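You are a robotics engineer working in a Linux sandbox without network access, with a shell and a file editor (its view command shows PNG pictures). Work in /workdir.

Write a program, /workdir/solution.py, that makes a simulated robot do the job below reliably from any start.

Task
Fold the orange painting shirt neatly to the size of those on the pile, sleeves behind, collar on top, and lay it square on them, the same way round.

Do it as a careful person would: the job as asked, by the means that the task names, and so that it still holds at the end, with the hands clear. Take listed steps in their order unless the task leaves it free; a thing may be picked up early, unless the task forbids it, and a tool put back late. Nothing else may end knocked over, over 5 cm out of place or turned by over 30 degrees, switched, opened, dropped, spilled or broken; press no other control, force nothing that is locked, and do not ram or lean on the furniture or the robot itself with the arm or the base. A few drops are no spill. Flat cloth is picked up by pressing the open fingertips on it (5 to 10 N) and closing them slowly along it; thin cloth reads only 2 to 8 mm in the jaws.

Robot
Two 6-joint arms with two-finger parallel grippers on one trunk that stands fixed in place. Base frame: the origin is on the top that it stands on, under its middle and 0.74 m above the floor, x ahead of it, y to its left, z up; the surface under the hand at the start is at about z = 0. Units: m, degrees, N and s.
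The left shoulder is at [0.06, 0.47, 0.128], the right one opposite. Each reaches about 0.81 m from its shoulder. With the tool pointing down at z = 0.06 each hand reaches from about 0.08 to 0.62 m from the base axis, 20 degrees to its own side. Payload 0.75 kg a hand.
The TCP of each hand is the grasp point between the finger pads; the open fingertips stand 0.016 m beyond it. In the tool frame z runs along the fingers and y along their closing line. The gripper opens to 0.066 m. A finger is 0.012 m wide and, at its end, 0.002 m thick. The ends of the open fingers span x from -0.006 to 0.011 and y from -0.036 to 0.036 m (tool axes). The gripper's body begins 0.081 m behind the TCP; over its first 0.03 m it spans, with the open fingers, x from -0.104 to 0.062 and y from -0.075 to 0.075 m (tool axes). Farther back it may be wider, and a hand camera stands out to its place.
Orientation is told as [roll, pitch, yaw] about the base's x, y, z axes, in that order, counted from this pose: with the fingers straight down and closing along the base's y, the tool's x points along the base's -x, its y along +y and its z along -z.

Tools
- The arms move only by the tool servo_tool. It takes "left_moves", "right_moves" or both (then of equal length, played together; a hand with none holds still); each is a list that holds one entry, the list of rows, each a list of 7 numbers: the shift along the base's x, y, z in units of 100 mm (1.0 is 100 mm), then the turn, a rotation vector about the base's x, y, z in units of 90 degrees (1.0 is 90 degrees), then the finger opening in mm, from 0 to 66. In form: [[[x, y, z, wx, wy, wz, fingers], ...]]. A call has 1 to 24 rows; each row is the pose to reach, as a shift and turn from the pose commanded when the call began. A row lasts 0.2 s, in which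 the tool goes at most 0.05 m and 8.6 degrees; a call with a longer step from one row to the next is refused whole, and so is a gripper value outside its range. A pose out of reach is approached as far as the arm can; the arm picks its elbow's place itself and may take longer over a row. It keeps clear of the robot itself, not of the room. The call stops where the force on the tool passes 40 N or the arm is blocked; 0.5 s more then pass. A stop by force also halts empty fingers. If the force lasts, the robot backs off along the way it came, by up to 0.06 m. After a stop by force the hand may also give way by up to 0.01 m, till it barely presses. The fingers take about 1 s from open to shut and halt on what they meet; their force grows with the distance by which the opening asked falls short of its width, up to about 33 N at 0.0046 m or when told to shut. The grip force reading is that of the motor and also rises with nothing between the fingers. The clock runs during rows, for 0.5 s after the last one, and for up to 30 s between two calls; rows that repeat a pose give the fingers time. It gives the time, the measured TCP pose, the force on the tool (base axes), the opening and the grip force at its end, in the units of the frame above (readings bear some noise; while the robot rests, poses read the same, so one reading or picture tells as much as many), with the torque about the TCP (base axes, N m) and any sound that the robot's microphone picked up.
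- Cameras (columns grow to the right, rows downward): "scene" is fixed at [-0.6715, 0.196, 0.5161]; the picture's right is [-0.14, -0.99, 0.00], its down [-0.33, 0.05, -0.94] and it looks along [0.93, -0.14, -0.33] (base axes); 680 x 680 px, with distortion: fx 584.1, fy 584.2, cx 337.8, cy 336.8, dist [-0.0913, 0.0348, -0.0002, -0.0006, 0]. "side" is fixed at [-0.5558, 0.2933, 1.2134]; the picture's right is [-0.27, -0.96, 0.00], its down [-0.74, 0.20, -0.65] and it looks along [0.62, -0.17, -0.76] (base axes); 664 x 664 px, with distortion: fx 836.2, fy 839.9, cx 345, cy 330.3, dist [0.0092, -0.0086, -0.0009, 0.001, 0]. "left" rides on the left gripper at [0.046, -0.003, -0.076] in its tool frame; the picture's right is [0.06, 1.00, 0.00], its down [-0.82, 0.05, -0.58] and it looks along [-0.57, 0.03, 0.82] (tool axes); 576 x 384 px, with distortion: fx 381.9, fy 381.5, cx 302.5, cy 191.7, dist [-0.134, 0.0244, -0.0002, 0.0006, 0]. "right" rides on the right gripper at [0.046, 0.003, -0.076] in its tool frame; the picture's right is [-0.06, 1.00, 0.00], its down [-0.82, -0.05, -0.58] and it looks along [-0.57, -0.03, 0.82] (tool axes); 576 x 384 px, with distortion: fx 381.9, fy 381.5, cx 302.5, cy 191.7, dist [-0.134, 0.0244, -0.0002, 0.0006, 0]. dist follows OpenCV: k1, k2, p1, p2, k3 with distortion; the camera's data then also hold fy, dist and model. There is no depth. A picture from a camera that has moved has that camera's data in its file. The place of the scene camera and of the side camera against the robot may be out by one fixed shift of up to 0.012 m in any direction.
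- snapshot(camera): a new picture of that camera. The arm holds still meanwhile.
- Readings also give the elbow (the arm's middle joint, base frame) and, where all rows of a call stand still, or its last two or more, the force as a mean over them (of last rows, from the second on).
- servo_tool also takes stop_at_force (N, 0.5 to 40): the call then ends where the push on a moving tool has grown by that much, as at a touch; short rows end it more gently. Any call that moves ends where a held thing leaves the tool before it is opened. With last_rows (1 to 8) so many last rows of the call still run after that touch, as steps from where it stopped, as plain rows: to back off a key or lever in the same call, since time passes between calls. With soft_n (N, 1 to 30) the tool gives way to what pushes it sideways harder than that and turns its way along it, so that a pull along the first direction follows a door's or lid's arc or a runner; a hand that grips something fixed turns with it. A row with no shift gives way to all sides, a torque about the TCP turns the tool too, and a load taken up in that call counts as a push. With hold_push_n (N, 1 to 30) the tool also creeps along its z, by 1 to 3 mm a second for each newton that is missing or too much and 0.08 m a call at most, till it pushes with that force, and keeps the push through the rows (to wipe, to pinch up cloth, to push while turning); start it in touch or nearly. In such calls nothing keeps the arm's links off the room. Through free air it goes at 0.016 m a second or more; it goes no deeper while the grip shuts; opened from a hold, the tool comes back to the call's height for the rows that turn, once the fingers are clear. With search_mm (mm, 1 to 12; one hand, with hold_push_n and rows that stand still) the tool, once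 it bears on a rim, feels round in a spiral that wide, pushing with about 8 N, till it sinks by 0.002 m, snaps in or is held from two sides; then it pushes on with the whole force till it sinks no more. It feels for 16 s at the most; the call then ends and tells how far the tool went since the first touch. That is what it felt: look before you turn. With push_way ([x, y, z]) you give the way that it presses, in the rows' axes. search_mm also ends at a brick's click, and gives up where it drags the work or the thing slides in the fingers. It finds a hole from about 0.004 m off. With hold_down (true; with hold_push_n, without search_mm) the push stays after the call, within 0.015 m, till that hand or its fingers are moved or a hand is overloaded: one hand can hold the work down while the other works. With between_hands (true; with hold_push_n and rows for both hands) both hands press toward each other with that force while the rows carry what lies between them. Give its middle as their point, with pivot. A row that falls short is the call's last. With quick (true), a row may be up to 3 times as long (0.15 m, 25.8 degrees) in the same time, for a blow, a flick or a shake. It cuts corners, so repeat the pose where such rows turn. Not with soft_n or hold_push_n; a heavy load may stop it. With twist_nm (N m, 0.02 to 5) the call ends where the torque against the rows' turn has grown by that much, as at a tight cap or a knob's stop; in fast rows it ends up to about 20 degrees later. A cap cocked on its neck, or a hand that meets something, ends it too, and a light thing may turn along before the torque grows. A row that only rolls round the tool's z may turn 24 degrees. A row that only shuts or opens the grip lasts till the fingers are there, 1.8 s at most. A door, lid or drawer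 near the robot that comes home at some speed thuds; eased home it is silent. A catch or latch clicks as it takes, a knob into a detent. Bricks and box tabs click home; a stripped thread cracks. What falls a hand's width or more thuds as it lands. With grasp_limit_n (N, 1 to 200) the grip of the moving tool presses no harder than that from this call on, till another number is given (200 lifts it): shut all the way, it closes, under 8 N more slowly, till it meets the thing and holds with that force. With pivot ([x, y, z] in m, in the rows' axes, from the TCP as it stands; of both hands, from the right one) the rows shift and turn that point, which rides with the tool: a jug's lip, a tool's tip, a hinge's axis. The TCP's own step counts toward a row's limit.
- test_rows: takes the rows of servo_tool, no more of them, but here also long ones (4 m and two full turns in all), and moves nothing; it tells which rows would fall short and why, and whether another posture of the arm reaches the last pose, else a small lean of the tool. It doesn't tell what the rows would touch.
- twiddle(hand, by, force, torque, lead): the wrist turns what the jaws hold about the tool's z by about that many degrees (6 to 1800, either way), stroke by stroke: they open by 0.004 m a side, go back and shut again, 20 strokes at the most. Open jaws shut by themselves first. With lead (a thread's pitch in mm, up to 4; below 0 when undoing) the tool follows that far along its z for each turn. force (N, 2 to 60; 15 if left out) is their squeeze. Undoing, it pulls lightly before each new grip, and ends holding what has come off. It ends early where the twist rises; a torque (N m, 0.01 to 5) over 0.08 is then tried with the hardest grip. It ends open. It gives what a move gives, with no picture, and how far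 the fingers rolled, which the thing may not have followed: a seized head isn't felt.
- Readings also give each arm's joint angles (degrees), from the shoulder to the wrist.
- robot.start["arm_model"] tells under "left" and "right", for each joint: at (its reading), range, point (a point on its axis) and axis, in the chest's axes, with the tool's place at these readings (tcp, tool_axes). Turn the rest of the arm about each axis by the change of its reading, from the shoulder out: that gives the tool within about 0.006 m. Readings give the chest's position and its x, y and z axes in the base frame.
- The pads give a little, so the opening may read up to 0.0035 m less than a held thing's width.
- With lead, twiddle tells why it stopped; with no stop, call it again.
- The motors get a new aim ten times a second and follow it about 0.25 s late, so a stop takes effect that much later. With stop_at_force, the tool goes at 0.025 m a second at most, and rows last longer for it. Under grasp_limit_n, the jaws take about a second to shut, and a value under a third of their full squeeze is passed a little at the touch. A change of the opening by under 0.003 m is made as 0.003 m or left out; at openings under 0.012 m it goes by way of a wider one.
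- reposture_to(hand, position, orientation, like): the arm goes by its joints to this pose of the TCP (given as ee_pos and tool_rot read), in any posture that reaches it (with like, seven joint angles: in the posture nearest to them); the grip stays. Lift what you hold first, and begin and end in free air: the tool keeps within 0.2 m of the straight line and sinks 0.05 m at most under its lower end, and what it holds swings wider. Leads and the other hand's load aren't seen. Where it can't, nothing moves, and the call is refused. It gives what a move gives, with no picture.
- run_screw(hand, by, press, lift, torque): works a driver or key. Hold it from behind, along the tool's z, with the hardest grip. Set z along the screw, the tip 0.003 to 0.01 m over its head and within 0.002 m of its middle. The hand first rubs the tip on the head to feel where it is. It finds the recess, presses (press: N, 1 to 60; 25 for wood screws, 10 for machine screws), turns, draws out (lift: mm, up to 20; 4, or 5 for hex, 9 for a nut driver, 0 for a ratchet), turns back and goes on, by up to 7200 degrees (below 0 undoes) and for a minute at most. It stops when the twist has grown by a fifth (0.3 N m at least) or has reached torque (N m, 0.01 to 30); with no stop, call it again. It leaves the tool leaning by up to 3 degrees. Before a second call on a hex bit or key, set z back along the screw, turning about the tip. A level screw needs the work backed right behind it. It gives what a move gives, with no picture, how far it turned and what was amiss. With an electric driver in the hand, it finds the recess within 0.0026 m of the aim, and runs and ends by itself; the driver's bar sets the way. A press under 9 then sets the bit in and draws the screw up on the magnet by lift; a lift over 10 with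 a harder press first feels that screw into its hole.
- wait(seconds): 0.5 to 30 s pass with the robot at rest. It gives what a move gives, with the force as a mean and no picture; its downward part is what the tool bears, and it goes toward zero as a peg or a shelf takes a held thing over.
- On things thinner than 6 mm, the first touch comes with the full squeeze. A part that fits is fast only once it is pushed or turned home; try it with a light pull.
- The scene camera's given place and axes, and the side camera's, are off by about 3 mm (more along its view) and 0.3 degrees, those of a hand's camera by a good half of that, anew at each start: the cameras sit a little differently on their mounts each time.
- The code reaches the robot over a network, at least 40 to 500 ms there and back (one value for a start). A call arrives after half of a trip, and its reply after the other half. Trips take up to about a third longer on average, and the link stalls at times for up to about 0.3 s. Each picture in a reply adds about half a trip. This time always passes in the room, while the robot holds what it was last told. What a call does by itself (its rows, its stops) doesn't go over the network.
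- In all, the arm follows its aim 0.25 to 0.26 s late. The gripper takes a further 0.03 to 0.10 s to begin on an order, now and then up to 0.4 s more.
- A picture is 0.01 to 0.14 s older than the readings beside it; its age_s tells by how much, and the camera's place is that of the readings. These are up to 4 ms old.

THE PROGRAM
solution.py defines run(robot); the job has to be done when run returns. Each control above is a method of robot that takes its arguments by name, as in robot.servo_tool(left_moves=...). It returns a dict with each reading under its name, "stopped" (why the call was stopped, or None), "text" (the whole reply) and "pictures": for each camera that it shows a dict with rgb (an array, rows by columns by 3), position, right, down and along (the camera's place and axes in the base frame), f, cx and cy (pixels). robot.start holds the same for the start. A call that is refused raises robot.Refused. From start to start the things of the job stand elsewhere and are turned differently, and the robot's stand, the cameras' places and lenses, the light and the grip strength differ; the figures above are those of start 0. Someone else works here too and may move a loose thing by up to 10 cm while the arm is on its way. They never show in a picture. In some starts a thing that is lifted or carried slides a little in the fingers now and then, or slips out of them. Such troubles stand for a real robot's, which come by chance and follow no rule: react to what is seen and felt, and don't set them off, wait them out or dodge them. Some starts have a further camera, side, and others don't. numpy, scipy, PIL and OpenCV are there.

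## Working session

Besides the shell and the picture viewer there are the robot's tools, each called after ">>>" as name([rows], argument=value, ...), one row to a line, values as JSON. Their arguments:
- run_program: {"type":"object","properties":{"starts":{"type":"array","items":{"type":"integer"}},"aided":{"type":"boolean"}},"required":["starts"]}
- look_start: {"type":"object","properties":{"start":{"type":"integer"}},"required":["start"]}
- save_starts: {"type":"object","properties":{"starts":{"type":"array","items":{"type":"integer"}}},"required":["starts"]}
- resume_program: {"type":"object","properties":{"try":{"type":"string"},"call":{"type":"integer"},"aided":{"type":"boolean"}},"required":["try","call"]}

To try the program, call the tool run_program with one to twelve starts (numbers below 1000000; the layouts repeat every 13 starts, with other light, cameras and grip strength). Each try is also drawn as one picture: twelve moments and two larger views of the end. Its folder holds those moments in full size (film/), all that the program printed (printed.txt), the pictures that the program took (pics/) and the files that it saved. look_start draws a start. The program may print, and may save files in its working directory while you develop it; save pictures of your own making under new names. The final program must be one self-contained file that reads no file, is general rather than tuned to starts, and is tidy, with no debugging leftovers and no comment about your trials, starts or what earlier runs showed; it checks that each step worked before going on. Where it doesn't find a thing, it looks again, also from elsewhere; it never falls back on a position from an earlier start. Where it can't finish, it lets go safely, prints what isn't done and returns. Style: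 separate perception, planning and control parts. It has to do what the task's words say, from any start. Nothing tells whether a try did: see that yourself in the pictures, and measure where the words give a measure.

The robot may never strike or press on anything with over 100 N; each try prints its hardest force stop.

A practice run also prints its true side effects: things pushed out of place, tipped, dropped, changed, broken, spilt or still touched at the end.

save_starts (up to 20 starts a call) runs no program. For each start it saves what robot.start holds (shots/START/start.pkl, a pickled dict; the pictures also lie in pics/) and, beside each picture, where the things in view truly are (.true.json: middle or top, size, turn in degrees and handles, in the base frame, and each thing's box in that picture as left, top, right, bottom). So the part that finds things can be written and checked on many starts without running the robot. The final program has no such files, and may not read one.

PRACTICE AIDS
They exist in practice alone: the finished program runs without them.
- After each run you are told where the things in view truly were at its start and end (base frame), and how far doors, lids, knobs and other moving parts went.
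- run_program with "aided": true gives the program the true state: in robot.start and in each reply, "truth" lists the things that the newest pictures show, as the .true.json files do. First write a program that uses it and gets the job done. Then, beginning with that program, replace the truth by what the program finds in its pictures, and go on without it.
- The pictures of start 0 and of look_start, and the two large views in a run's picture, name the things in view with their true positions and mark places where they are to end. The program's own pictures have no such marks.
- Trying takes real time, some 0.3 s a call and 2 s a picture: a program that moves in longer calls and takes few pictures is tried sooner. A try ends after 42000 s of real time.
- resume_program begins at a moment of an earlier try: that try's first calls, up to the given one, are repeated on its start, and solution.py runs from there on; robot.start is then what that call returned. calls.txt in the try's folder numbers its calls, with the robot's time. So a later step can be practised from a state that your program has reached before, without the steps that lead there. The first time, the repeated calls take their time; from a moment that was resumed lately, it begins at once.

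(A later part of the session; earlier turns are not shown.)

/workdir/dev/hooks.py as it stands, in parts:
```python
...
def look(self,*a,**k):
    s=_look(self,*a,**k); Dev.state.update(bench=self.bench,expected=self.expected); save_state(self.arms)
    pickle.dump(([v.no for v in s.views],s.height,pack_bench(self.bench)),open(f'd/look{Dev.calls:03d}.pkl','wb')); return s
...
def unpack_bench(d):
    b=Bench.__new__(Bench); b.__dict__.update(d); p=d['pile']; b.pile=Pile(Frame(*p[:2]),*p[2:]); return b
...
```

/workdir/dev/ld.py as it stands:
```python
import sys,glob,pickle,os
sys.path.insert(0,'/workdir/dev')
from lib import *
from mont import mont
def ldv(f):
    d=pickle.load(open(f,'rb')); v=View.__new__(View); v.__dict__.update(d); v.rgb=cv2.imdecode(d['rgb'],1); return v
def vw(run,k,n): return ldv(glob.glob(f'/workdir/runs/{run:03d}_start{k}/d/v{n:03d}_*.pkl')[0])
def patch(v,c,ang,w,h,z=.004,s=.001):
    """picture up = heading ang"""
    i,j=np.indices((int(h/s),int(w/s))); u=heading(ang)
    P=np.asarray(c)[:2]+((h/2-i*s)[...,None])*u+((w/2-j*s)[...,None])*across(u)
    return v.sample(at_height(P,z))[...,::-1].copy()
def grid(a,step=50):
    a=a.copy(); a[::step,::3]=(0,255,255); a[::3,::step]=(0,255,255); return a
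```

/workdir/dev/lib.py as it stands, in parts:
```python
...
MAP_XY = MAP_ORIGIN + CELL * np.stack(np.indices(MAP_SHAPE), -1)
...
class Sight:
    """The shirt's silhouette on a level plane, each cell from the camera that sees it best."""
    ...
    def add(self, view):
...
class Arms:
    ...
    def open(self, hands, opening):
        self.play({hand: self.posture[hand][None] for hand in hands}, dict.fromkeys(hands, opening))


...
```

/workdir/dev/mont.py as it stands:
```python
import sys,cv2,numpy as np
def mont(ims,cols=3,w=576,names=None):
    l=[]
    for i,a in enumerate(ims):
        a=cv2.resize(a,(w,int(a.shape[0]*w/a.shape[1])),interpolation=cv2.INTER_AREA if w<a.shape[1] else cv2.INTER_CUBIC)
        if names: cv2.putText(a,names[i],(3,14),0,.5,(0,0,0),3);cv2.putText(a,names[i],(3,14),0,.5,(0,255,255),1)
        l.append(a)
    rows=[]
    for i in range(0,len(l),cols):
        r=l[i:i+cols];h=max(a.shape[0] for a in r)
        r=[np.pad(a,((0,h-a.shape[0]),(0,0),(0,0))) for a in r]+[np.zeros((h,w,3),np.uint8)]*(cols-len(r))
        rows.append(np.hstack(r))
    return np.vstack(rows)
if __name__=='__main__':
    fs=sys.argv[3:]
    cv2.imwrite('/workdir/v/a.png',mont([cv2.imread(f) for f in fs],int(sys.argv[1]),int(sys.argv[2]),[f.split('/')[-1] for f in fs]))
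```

View /workdir/v/b.png

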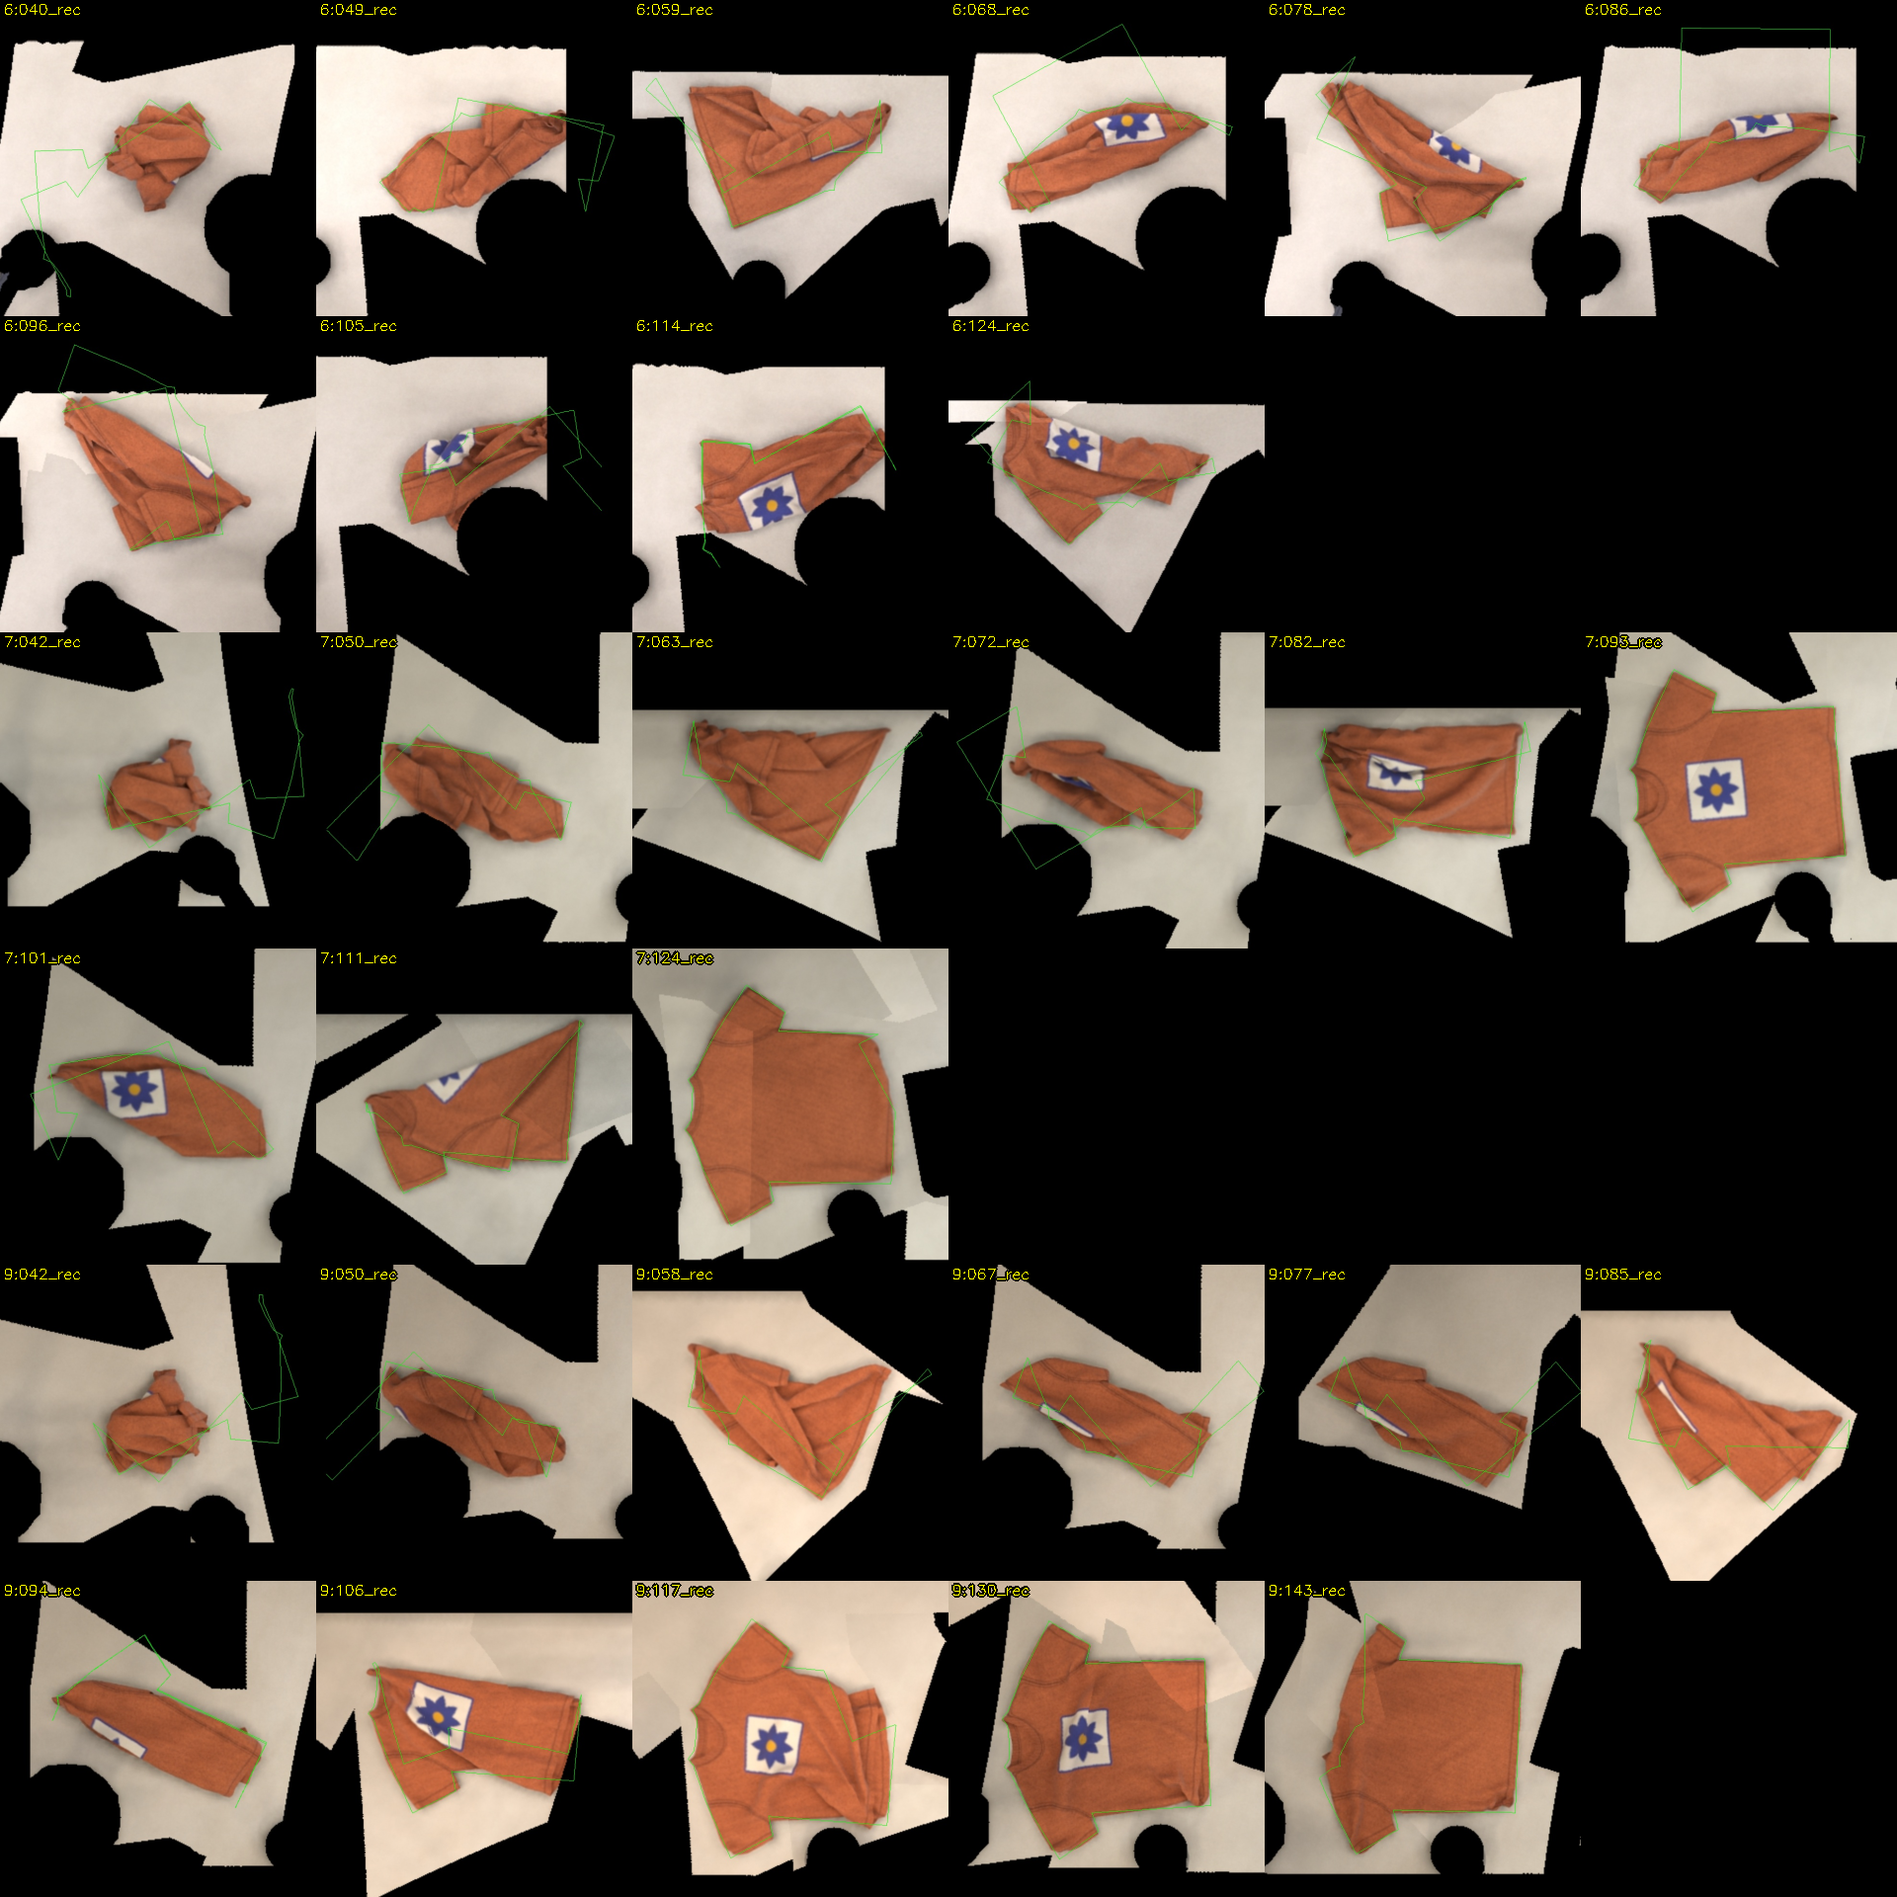

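View /workdir/v/a.png

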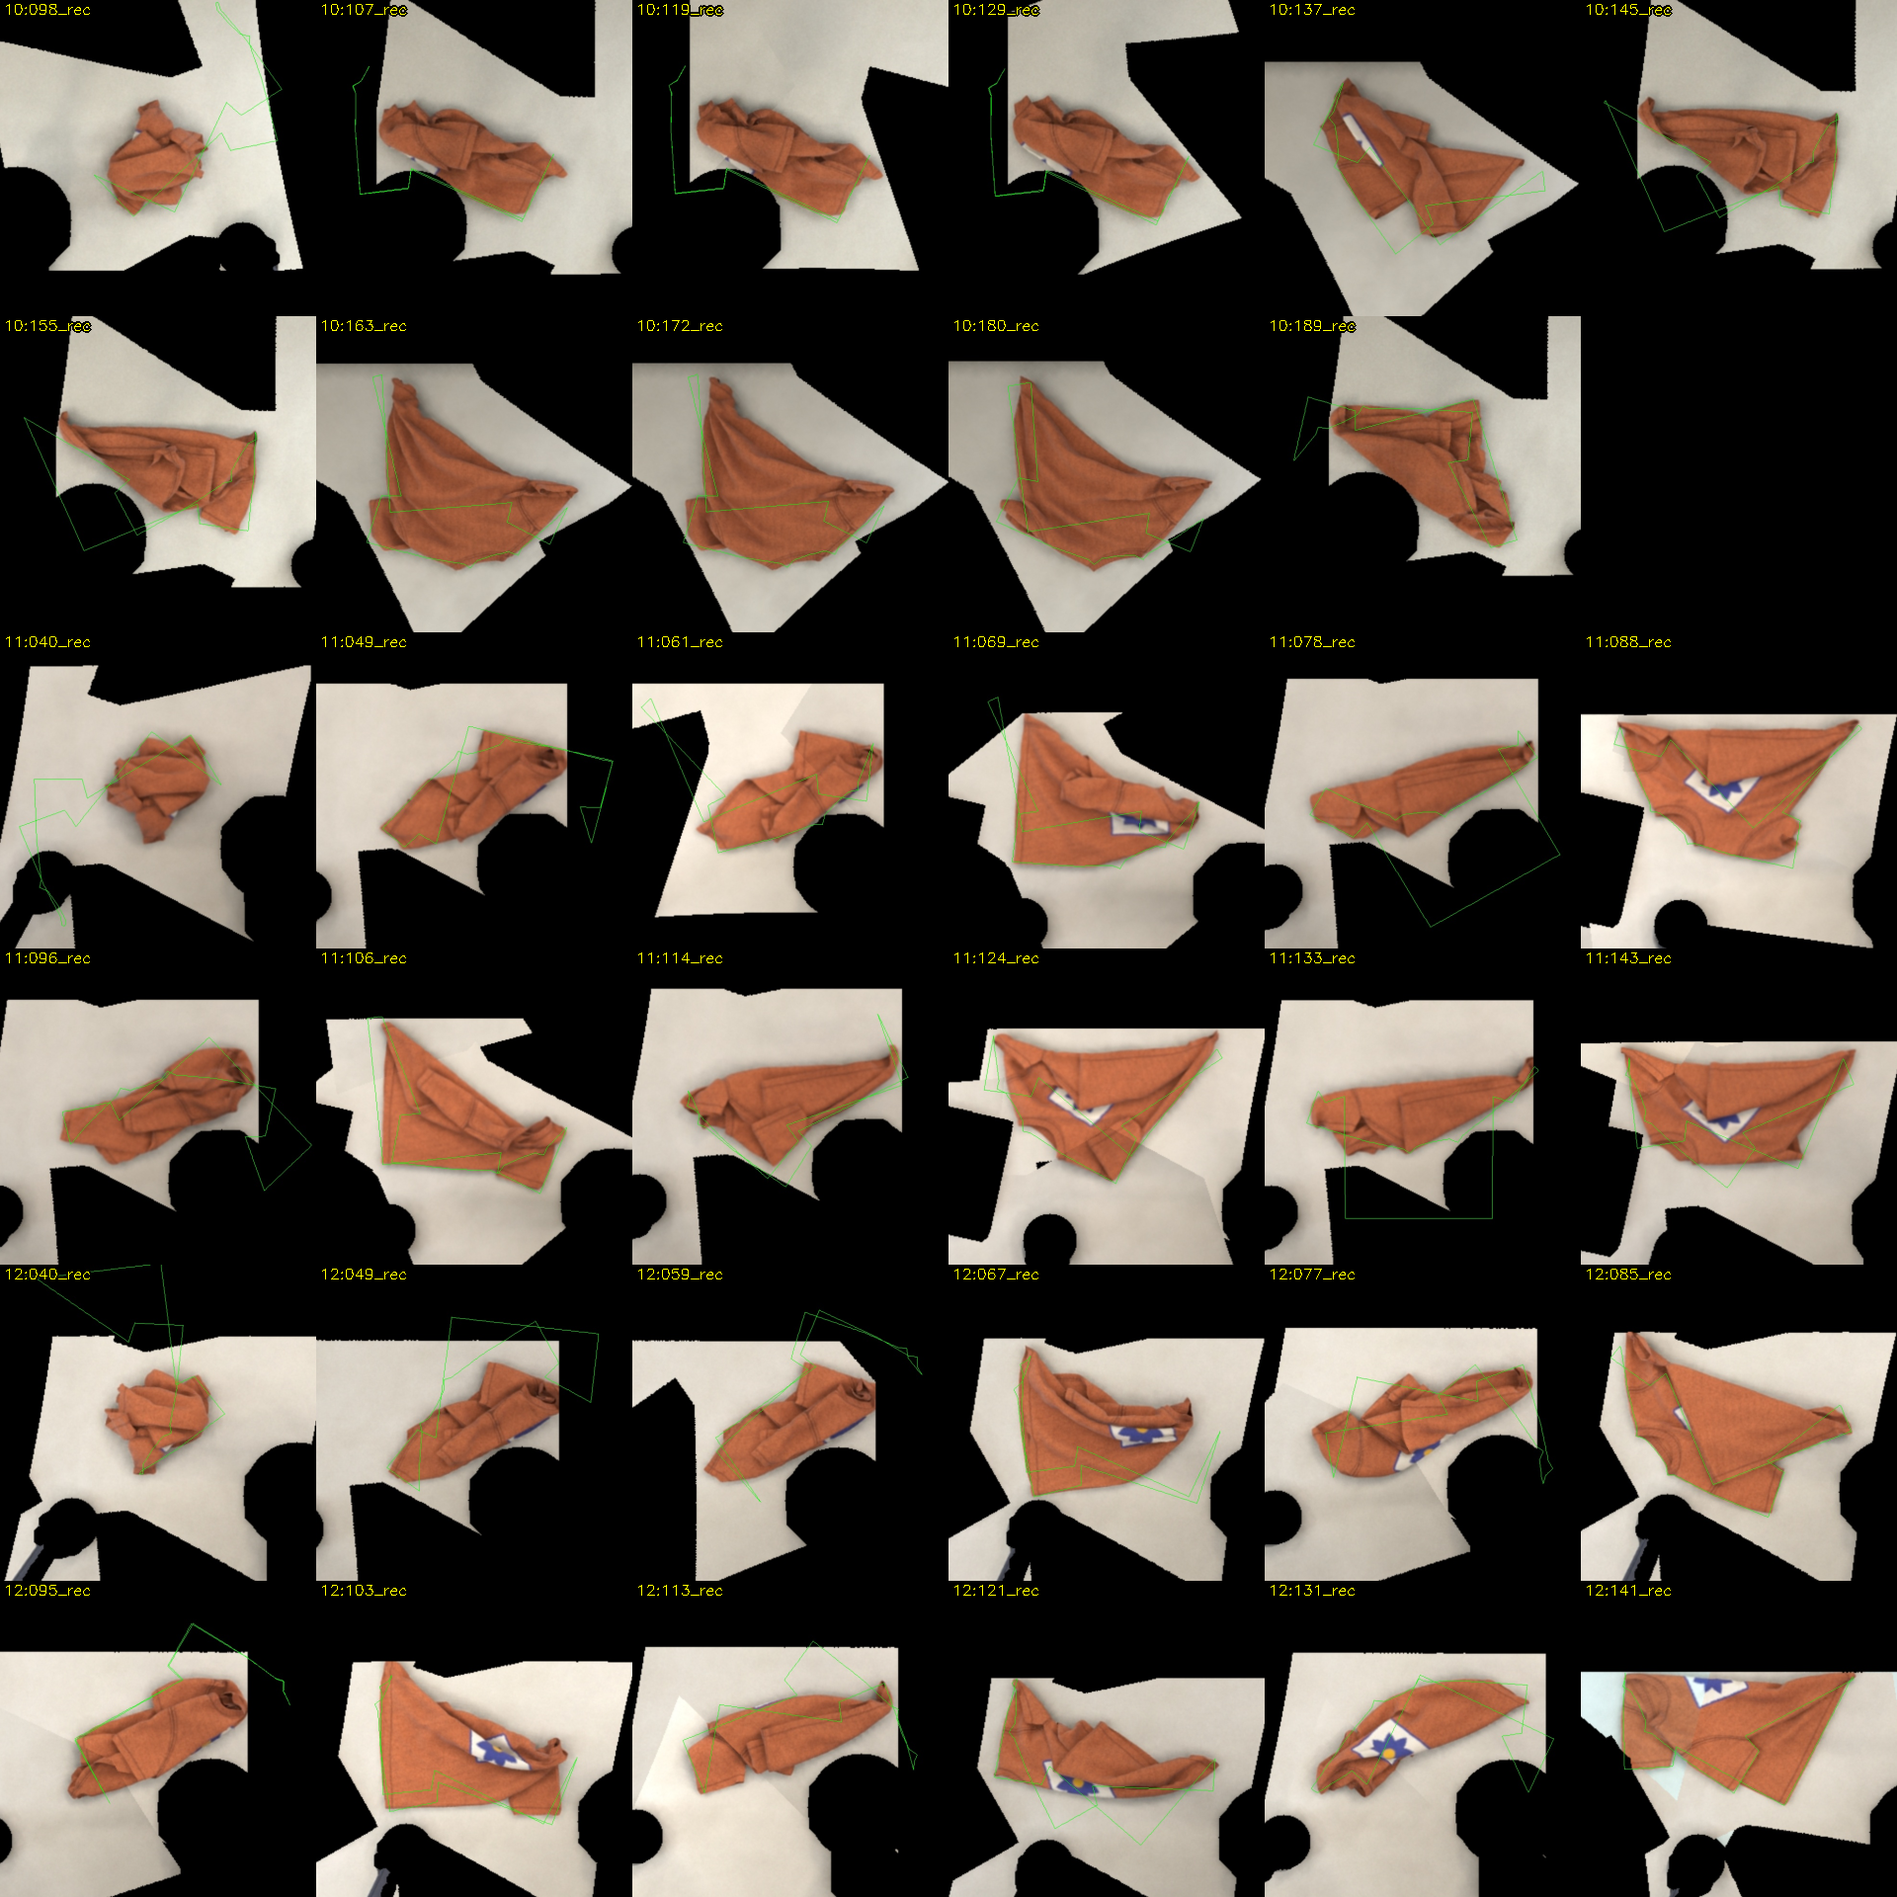

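```bash
cd /workdir && cat src/14_shirt.py
```

```text
# ======================================================================================
# Perception: the shirt
# ======================================================================================

# The flat pattern: along from the middle of the hem toward the collar, and across.
HEM_CORNER, ARMPIT, CUFF_LOW, CUFF_TOP, COLLAR_TIP, NAPE = np.array(
    [[0, 0.155], [0.256, 0.157], [0.244, 0.197], [0.33, 0.251], [0.44, 0.052], [0.427, 0]])
HALF_PATTERN = np.array([HEM_CORNER, ARMPIT, CUFF_LOW, CUFF_TOP, [0.395, 0.136], [0.428, 0.064], COLLAR_TIP,
                         [0.429, 0.035]])
PATTERN = np.vstack([HALF_PATTERN, NAPE, HALF_PATTERN[::-1] * [1, -1]])
PATTERN_RIM = around(PATTERN, 0.02)
PATTERN_DEPTH = depth_inside(polygon_mask(PATTERN)) - CELL / 2
# The rounded edge of a fold lies this far inside the line about which the cloth is mirrored.
FOLD_LOSS = 0.006


class Sight:
    """The shirt's silhouette on a level plane, each cell from the camera that sees it best."""

    def __init__(self, bench, height):
        self.bench, self.height = bench, height
        self.views = []
        self.rgb = np.zeros(MAP_SHAPE + (3,), np.uint8)
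        self.quality = np.zeros(MAP_SHAPE)
        self.ground = (bench.on_table(MAP_XY) > 0.004) & (bench.clearance(MAP_XY) > 0.004)
        self.cloth = self.petals = self.unknown = self.leeway = self.rim = None

    def add(self, view):
        points = at_height(MAP_XY, self.height)
        rgb = view.sample(points)
        robot = morph(~(is_orange(rgb) | is_blue(rgb)) & (rgb.max(-1) < 88), cv2.MORPH_OPEN, 3)
        clear = (view.sample(points, clear_of_fingers(view)) == 255) & ~morph(robot, cv2.MORPH_DILATE, 3)
        quality = (clear & ~self.bench.pile.shadow(view, self.height)) * unit(view.position - points)[..., 2]
        better = (quality > np.maximum(self.quality, 0.5)) & self.ground
        self.rgb[better], self.quality[better] = rgb[better], quality[better]
        self.views.append(view)
        self.trace_cloth()

    def trace_cloth(self):
        blue = is_blue(self.rgb)
        parts = blobs(morph(morph(is_orange(self.rgb) | blue, cv2.MORPH_CLOSE, 2), cv2.MORPH_OPEN, 1), 150)
        parts = [part for part in parts if blue[part].mean() < 0.5]
        if parts:
            self.cloth = ndimage.binary_fill_holes(parts[0])
            self.petals = morph(blue, cv2.MORPH_OPEN, 2) & polygon_mask(hull(outline(self.cloth)))
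            self.unknown = ((self.quality == 0) | (depth_inside(self.petals) > -0.042)) & ~self.cloth
            may_hide = depth_inside(self.cloth) > np.where(self.bench.on_table(MAP_XY) > 0.004, -0.025, -0.1)
            self.leeway = depth_inside(self.cloth | (self.unknown & may_hide))
            rim = outline(self.cloth)[::3]
            known = read_map(depth_inside(self.unknown), rim) < -0.006
            self.rim = rim[known] if known.sum() > 10 else rim

    def gaps(self):
        """The cells that have still to be looked at."""
        wanted = (self.quality < 0.8) & self.ground & (self.bench.clearance(MAP_XY) > 0.02)
        if self.cloth is not None:
            wanted &= (depth_inside(self.cloth) > -0.012) & ((depth_inside(self.cloth) < 0.02) | (self.quality == 0))
        return morph(wanted, cv2.MORPH_OPEN, 2)

    def shows_print(self):
        return self.petals.sum() > 120

    def corners(self):
        """The points of the silhouette that stick out, and how sharply (0 at a straight edge, 0.5 at a square one)."""
        rim, window = outline(self.cloth), disc(14).astype(np.float32)
        sharpness = 1 - 2 * read_map(cv2.filter2D(self.cloth.astype(np.float32), -1, window / window.sum()), rim)
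        sharpness = ndimage.gaussian_filter1d(sharpness, 1.5, mode="wrap")
        peaks = (sharpness == ndimage.maximum_filter1d(sharpness, 21, mode="wrap")) & (sharpness > 0.08)
        peaks[np.argmax(sharpness)] = True
        return rim[peaks], sharpness[peaks]

    def grip_at(self, corner):
        """Where to pinch a corner: a frame just inside it that heads out of the cloth."""
        middle = MAP_XY[self.cloth & (norm(MAP_XY - corner) < 0.03)].mean(0)
        return Frame(middle, bearing(corner - middle))

    def corner_near(self, expected, outward):
        """The point of the silhouette that stands for a corner expected there."""
        rim = outline(self.cloth)
        return rim[np.argmax((rim - expected) @ outward - 0.5 * norm(rim - expected))]


class Lie:
    """How the shirt lies: the pattern's frame, its stretch and shear, and the lines (frames that head out of
    the cloth) about which parts of it are folded over."""

    def __init__(self, frame, folds=(), strain=(0, 0, 0)):
        self.frame, self.folds, self.strain = frame, list(folds), np.asarray(strain, float)
        self.warp = np.array([[1 + strain[0], 0], [strain[2], 1 + strain[1]]])

    def place(self, pattern_points):
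        """Where points of the pattern would lie without the folds."""
        return self.frame.to_table(np.asarray(pattern_points) @ self.warp)

    def in_pattern(self, xy):
        return self.frame.to_local(xy) @ np.linalg.inv(self.warp)

    def flat_depth(self, xy):
        return read_map(PATTERN_DEPTH, self.in_pattern(xy))

    def depth(self, xy):
        """How far points lie inside the silhouette that the shirt has if it lies so."""
        depth = np.max([self.flat_depth(xy)] + [self.flat_depth(fold.mirror(xy)) for fold in self.folds], 0)
        for fold in self.folds:
            depth = np.minimum(depth, -fold.beyond(xy) - FOLD_LOSS)
        return depth

    def lack(self, sight, pattern_points=PATTERN_RIM):
        """How far points of the pattern fall outside the cloth that is seen."""
        xy = self.place(pattern_points)
        for fold in self.folds:
            beyond = fold.beyond(xy)
            xy = xy - (beyond + np.maximum(np.abs(beyond), FOLD_LOSS))[..., None] * fold.ahead
        return np.maximum(-read_map(sight.leeway, xy), 0)

    def misfit(self, sight, stride=1):
        """The mean distance between the two silhouettes."""
        return sum(np.minimum(np.abs(misses), 0.03).mean(-1)
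                   for misses in (self.depth(sight.rim[::2 * stride]), self.lack(sight, PATTERN_RIM[::stride])))

    def refined(self, sight):
        """The lie near this one that fits the silhouette best."""
        def varied(change):
            folds = [Frame(fold.to_table([shift, 0]), fold.angle + 4 * swing)
                     for fold, (shift, swing) in zip(self.folds, change[6:].reshape(-1, 2))]
            return Lie(Frame(self.frame.origin + change[:2], self.frame.angle + 4 * change[2]), folds, 4 * change[3:6])

        def residuals(change):
            lie = varied(change)
            misses = np.r_[lie.depth(sight.rim), lie.lack(sight)]
            return np.r_[misses / np.hypot(1, misses / 0.005) ** 0.7, [0.8, 0.8, 0.3] * lie.strain, 0.2 * change]

        start = np.r_[0, 0, 0, self.strain / 4, np.zeros(2 * len(self.folds))]
        return varied(least_squares(residuals, start, x_scale=0.01, max_nfev=30).x)


def recognise(sight):
    """The lie, flat or folded once along a long straight edge, that explains the silhouette best.

    Its frame is that of the part with the middle of the shirt.
    """
    edge_ends = cv2.approxPolyDP(np.float32(hull(outline(sight.cloth))), 0.008, True)[:, 0]
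    edges = np.roll(edge_ends, -1, 0) - edge_ends
    choices = [[]]
    for i in np.argsort(-norm(edges))[:4]:
        outward = -across(unit(edges[i]))
        choices.append([Frame(edge_ends[i] + edges[i] / 2 + FOLD_LOSS * outward, bearing(outward))])
    corners, sharpness = sight.corners()
    corners = corners[np.argsort(-sharpness)[:7]]
    marks = np.array([mark * [1, sign] for mark in (HEM_CORNER, CUFF_TOP, COLLAR_TIP) for sign in (1, -1)])
    corner, mark, angle = [index.ravel() for index in np.indices((len(corners), len(marks), 72))]
    angles = np.radians(5 * angle)
    origins = Frame(corners[corner], angles).to_table(-marks[mark])
    lies = []
    for folds in choices:
        misfits = Lie(Frame(origins[:, None], angles[:, None]), folds).misfit(sight, 2)
        for _ in range(3):
            best = np.argmin(misfits)
            lies.append(Lie(Frame(origins[best], angles[best]), folds).refined(sight))
            misfits[np.abs(wrap(angles - angles[best])) < 0.4] = np.inf
    lie = min(lies, key=lambda lie: lie.misfit(sight) + 0.001 * len(lie.folds))
    for fold in lie.folds:
        if fold.beyond(lie.place([0.23, 0])) > 0:
            frame = Frame(fold.mirror(lie.frame.origin), 2 * fold.angle + np.pi - lie.frame.angle)
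            return Lie(frame, [fold], lie.strain * [1, 1, -1])
    return lie


def is_flat(sight, lie):
    """Whether the unfolded parts of the shirt lie as the pattern does, but for their outermost corners."""
    core = PATTERN_RIM[np.abs(PATTERN_RIM[:, 1]) < 0.11]
    return (lie.misfit(sight) < 0.008 and lie.lack(sight, core).max() < 0.018 and lie.lack(sight).max() < 0.045
            and abs(lie.strain[2]) < 0.1)


def lifting_corners(sight, lie):
    """The silhouette's corners, those first that are best to lift the shirt by: its collar, or what sticks out."""
    corners, sharpness = sight.corners()
    merit = norm(corners - MAP_XY[sight.cloth].mean(0)) + 0.1 * sharpness
    if lie.misfit(sight) < 0.008:
        tips = lie.place(COLLAR_TIP * [[1, 1], [1, -1]])
        merit += norm(corners[:, None] - np.vstack([tips] + [fold.mirror(tips) for fold in lie.folds])).min(1) < 0.025
    return corners[np.argsort(-merit)]
```

```bash
cd /workdir && grep -h -B3 -E 'force on the tool passed' runs/007_start3/log.txt | cut -c1-230 | head -5; for k in 5 10; do grep -h -B1 -E '^#.*force on the tool passed' runs/007_start$k/log.txt | cut -c1-200; done; echo; grep -E '^#.*left the tool' runs/007_start*/log.txt | cut -c15-190; grep -h LETGO runs/007_start*/log.txt | cut -c1-110 | sort | uniq -c; grep -c 'held False' runs/007_start*/log.txt | tr '\n' ' '
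```

```text
#79 t=189.0 r=2290 l n=8 tip [0.574 0.23  0.012] err [ -2.7  -2.3 -11.3] q [ 37  52  51 -33  82 101] F [3.1, -1.2, 4.5] w 3.0 30.0  
#80 t=194.0 r=2391 l n=21 tip [0.374 0.128 0.412] err [ -5.   -1.1 -22.7] q [51 12 40 -8 97 11] F [3.6, -3.4, 3.7] w 2.8 30.3  
#81 t=198.9 r=2476 l n=20 tip [0.154 0.098 0.42 ] err [ -5.4  -2.2 -21.6] q [ 80   1  49  -8 106  14] F [0.8, -3.6, 3.1] w 2.8 29.4  
#82 t=203.0 r=2559 l n=20 tip [0.286 0.474 0.   ] err [0. 0. 0.] q [  0  -8 144  -1  44 -60] F [-3.5, 0.0, 9.4] w 2.8 29.9 stopped in row 17 (left hand): the force on the tool passed its limit at 70 N (the readings are from after 
LETGO <run_path>.Trouble: a move was cut short (stopped in row 17 (left hand): the force on the tool passed its limit at 70 N (the readings are from after the stop); the commanded pose is now the measured one)
#88 t=218.5 r=2587 r n=11q tip [ 0.25  -0.359  0.075] err [-1.1  0.6 -1.7] q [ 31 -20 137   0  62 -54] F [2.4, 1.4, -1.0] w 40.0 0.0  
#89 t=220.8 r=2609 r n=8 tip [ 0.252 -0.36   0.001] err [0. 0. 0.] q [ 30  -9 145   0  43 -54] F [2.6, -0.1, 1.7] w 25.2 0.1 stopped in row 6 (right hand): the force on the tool passed its limit at 40
--
#133 t=370.9 r=4459 r n=2q tip [ 0.314 -0.505  0.075] err [-2.3 -1.3 -1.5] q [  -7  -13  131    0   62 -113] F [-0.1, 0.4, -1.9] w 35.6 0.2  ['stops so far: 1, the hardest at 40 N']
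#134 t=372.7 r=4477 r n=8 tip [ 0.311 -0.505  0.001] err [0. 0. 0.] q [  -7   -3  139   -1   45 -113] F [-1.9, 0.3, 3.9] w 35.3 0.0 stopped in row 4 (right hand): the force on the tool passed its limi
#134 t=372.7 r=4477 l n=8 tip [ 0.199 -0.102  0.002] err [0. 0. 0.] q [76 53 45  0 77  2] F [-0.7, 7.2, -1.3] w 35.6 0.1 stopped in row 4 (right hand): the force on the tool passed its limit at 40 N (
#120 t=158.9 r=957 r n=12q tip [0.162 0.161 0.075] err [-4.1  0.2  1.5] q [82 53 33 -4 76 13] F [-0.6, -8.0, -0.7] w 35.7 0.1  
#121 t=160.9 r=1002 l n=8 tip [0.298 0.517 0.009] err [0. 0. 0.] q [  -7   -9  143   -7   42 -112] F [-3.5, -0.5, 11.2] w 23.4 1.7 stopped in row 5 (left hand): the force on the tool passed its limit 
#121 t=160.9 r=1002 r n=8 tip [0.155 0.163 0.002] err [0. 0. 0.] q [82 58 37 -3 69 12] F [0.9, 1.8, 5.0] w 25.3 0.0 stopped in row 5 (left hand): the force on the tool passed its limit at 43 N (the re
--
#190 t=365.7 r=3366 r n=13q tip [0.062 0.176 0.075] err [-0.4 -2.9  6.5] q [ 94  53  34 -14  74  37] F [1.4, -8.2, -1.0] w 35.5 0.0  ['stops so far: 1, the hardest at 43 N']
#191 t=367.8 r=3415 l n=8 tip [0.288 0.533 0.01 ] err [0. 0. 0.] q [-16  -9 143   0  44  42] F [-0.3, 0.4, 6.0] w 35.7 0.0 stopped in row 4 (left hand): the force on the tool passed its limit at 40 N 
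#191 t=367.8 r=3415 r n=8 tip [0.062 0.177 0.004] err [0. 0. 0.] q [ 93  58  37 -12  68  38] F [0.4, -2.5, 0.1] w 35.5 0.3 stopped in row 4 (left hand): the force on the tool passed its limit at 40 N 

0/log.txt:#99 t=256.2 r=3223 l n=8 tip [0.111 0.056 0.001] err [0. 0. 0.] q [ 82  20 106   4  51 -41] F [-1.6, 2.0, 2.8] w 16.0 0.0 stopped in row 6 (left hand): the held thing
0/log.txt:#108 t=276.1 r=3391 l n=8 tip [0.372 0.393 0.003] err [0. 0. 0.] q [ 13   7 125   0  47  66] F [0.2, -0.5, 7.7] w 12.3 0.8 stopped in row 6 (right hand): the held thi
0/log.txt:#108 t=276.1 r=3391 r n=8 tip [0.109 0.058 0.   ] err [0. 0. 0.] q [87 36 78 -7 57 37] F [0.6, 1.8, 0.8] w 12.3 0.6 stopped in row 6 (right hand): the held thing left
10/log.txt:#109 t=141.5 r=765 l n=8 tip [0.294 0.52  0.008] err [0. 0. 0.] q [  -7  -10  144   -8   42 -110] F [-1.9, -0.8, 10.3] w 23.8 2.6 stopped in row 5 (left hand): the h
10/log.txt:#109 t=141.5 r=765 r n=8 tip [0.162 0.169 0.002] err [0. 0. 0.] q [82 54 46 -4 60 11] F [1.1, 2.7, 2.9] w 24.7 0.1 stopped in row 5 (left hand): the held thing left 
10/log.txt:#147 t=243.2 r=2086 l n=8 tip [0.301 0.528 0.005] err [0. 0. 0.] q [-14  -6 141   0  43  44] F [-0.9, -0.4, 8.4] w 13.1 1.8 stopped in row 6 (left hand): the held th
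10/log.txt:#147 t=243.2 r=2086 r n=8 tip [0.085 0.181 0.004] err [0. 0. 0.] q [ 92  57  39 -13  66  37] F [0.1, 5.5, 2.7] w 13.5 0.1 stopped in row 6 (left hand): the held thin
10/log.txt:#165 t=290.2 r=2552 l n=8 tip [0.594 0.197 0.003] err [0. 0. 0.] q [ 40  48  65 -47  61  94] F [-0.7, 0.8, 2.2] w 26.0 1.6 stopped in row 5 (left hand): the held thi
11/log.txt:#51 t=106.9 r=699 r n=8 tip [ 0.295 -0.532  0.004] err [0. 0. 0.] q [ -14   -6  141    0   44 -127] F [-1.2, 0.6, 4.3] w 12.6 2.2 stopped in row 6 (right hand): the 
11/log.txt:#51 t=106.9 r=699 l n=8 tip [ 0.137 -0.18   0.006] err [0. 0. 0.] q [85 56 41 -7 62 20] F [-0.3, 6.1, -0.4] w 14.4 0.0 stopped in row 6 (right hand): the held thing 
12/log.txt:#51 t=88.7 r=736 r n=8 tip [ 0.292 -0.535  0.006] err [0. 0. 0.] q [ -15   -7  142   -1   44 -131] F [-2.8, -0.1, 9.1] w 24.3 2.4 stopped in row 5 (right hand): the 
12/log.txt:#51 t=88.7 r=736 l n=8 tip [ 0.127 -0.21   0.001] err [0. 0. 0.] q [ 88  58  40 -16  54  32] F [0.5, 3.0, 0.1] w 23.9 0.8 stopped in row 5 (right hand): the held thi
4/log.txt:#62 t=117.9 r=1209 l n=8 tip [0.574 0.229 0.003] err [0. 0. 0.] q [ 36  49  58 -32  75  98] F [-0.8, 0.3, 2.1] w 25.3 0.1 stopped in row 5 (left hand): the held thing
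4/log.txt:#81 t=166.7 r=1766 l n=8 tip [0.564 0.235 0.002] err [0. 0. 0.] q [ 33  46  60 -21  73 -87] F [1.9, -0.8, 0.5] w 29.0 0.0 stopped in row 5 (left hand): the held thing
4/log.txt:#102 t=218.8 r=2404 l n=8 tip [0.583 0.229 0.003] err [0. 0. 0.] q [ 33  35  87 -41  37  71] F [0.3, -0.5, -0.6] w 16.1 0.1 stopped in row 6 (left hand): the held thi
4/log.txt:#121 t=269.5 r=2880 l n=8 tip [0.571 0.257 0.002] err [0. 0. 0.] q [  26   41   68  -10   64 -122] F [0.0, 0.7, 4.8] w 16.3 0.1 stopped in row 6 (left hand): the held
4/log.txt:#149 t=356.8 r=4051 l n=8 tip [0.313 0.53  0.007] err [0. 0. 0.] q [  -9   -6  140   -7   42 -116] F [-3.0, -0.8, 10.6] w 13.3 2.0 stopped in row 6 (left hand): the h
4/log.txt:#149 t=356.8 r=4051 r n=8 tip [0.161 0.163 0.006] err [0. 0. 0.] q [82 58 36 -4 70 14] F [-0.3, -3.0, 3.1] w 12.9 1.0 stopped in row 6 (left hand): the held thing lef
5/log.txt:#51 t=100.4 r=958 r n=8 tip [ 0.291 -0.536  0.007] err [0. 0. 0.] q [ -15   -7  142    0   44 -128] F [-2.2, 0.7, 9.1] w 24.1 2.6 stopped in row 5 (right hand): the h
5/log.txt:#51 t=100.4 r=958 l n=8 tip [ 0.145 -0.205  0.003] err [0. 0. 0.] q [ 85  57  41 -10  55  21] F [-0.2, -2.3, 3.2] w 25.9 0.0 stopped in row 5 (right hand): the held t
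      1 LETGO <run_path>.Trouble: a move was cut short (stopped in row 17 (left hand): the force on the tool passed it
      1 LETGO <run_path>.Trouble: a move was cut short (stopped in row 4 (left hand): the force on the tool passed its
      1 LETGO <run_path>.Trouble: a move was cut short (stopped in row 4 (right hand): the force on the tool passed it
      2 LETGO <run_path>.Trouble: a move was cut short (stopped in row 5 (left hand): the force on the tool passed its
      4 LETGO <run_path>.Trouble: a move was cut short (stopped in row 5 (left hand): the held thing left the tool; th
      2 LETGO <run_path>.Trouble: a move was cut short (stopped in row 5 (right hand): the held thing left the tool; t
      5 LETGO <run_path>.Trouble: a move was cut short (stopped in row 6 (left hand): the held thing left the tool; th
      1 LETGO <run_path>.Trouble: a move was cut short (stopped in row 6 (right hand): the force on the tool passed it
      2 LETGO <run_path>.Trouble: a move was cut short (stopped in row 6 (right hand): the held thing left the tool; t
runs/007_start0/log.txt:1 runs/007_start1/log.txt:0 runs/007_start10/log.txt:0 runs/007_start11/log.txt:0 runs/007_start12/log.txt:0 runs/007_start2/log.txt:0 runs/007_start3/log.txt:0 runs/007_start4/log.txt:0 runs/007_start5/log.txt:1 runs/007_start6/log.txt:0 runs/007_start7/log.txt:1 runs/007_start9/log.txt:0 
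```

```bash
cd /workdir && cat >> dev/ld.py <<'E'
def sight_of(run,k,n):
    nos,h,b=pickle.load(open(f'/workdir/runs/{run:03d}_start{k}/d/look{n:03d}.pkl','rb'))
    s=Sight(unpack_bench(b),h)
    for i in nos: s.add(vw(run,k,i))
    return s
def looks(run):
    import re
    return sorted((int(re.search(r'start(\d+)',f).group(1)),int(re.search(r'look(\d+)',f).group(1))) for f in glob.glob(f'/workdir/runs/{run:03d}_start*/d/look*.pkl'))
E
cat > /tmp/a.py <<'E'
from ld import *
ims=[]
for k,n in [(0,64),(4,60),(9,58),(11,69),(10,163),(2,77)]:
    s=sight_of(7,k,n); P=MAP_XY[s.cloth]; c=(P.min(0)+P.max(0))/2
    v=s.views[0]; print(k,n,len(s.views),v.position,v.truth and [t for t in v.truth if 'paint' in t['name'] and 'shirt' in t['name']][0].keys())
    a=patch(v,c,0,.5,.5,s=.0008); ims.append(a)
cv2.imwrite('/workdir/v/a.png',mont(ims,3,625))
E
PYTHONPATH=dev python3 /tmp/a.py
```

```text
Traceback (most recent call last):
  File "/tmp/a.py", line 1, in <module>
    from ld import *
  File "/workdir/dev/ld.py", line 3, in <module>
    from lib import *
  File "/workdir/dev/lib.py", line 5, in <module>
    import cv2
ModuleNotFoundError: No module named 'cv2'
```

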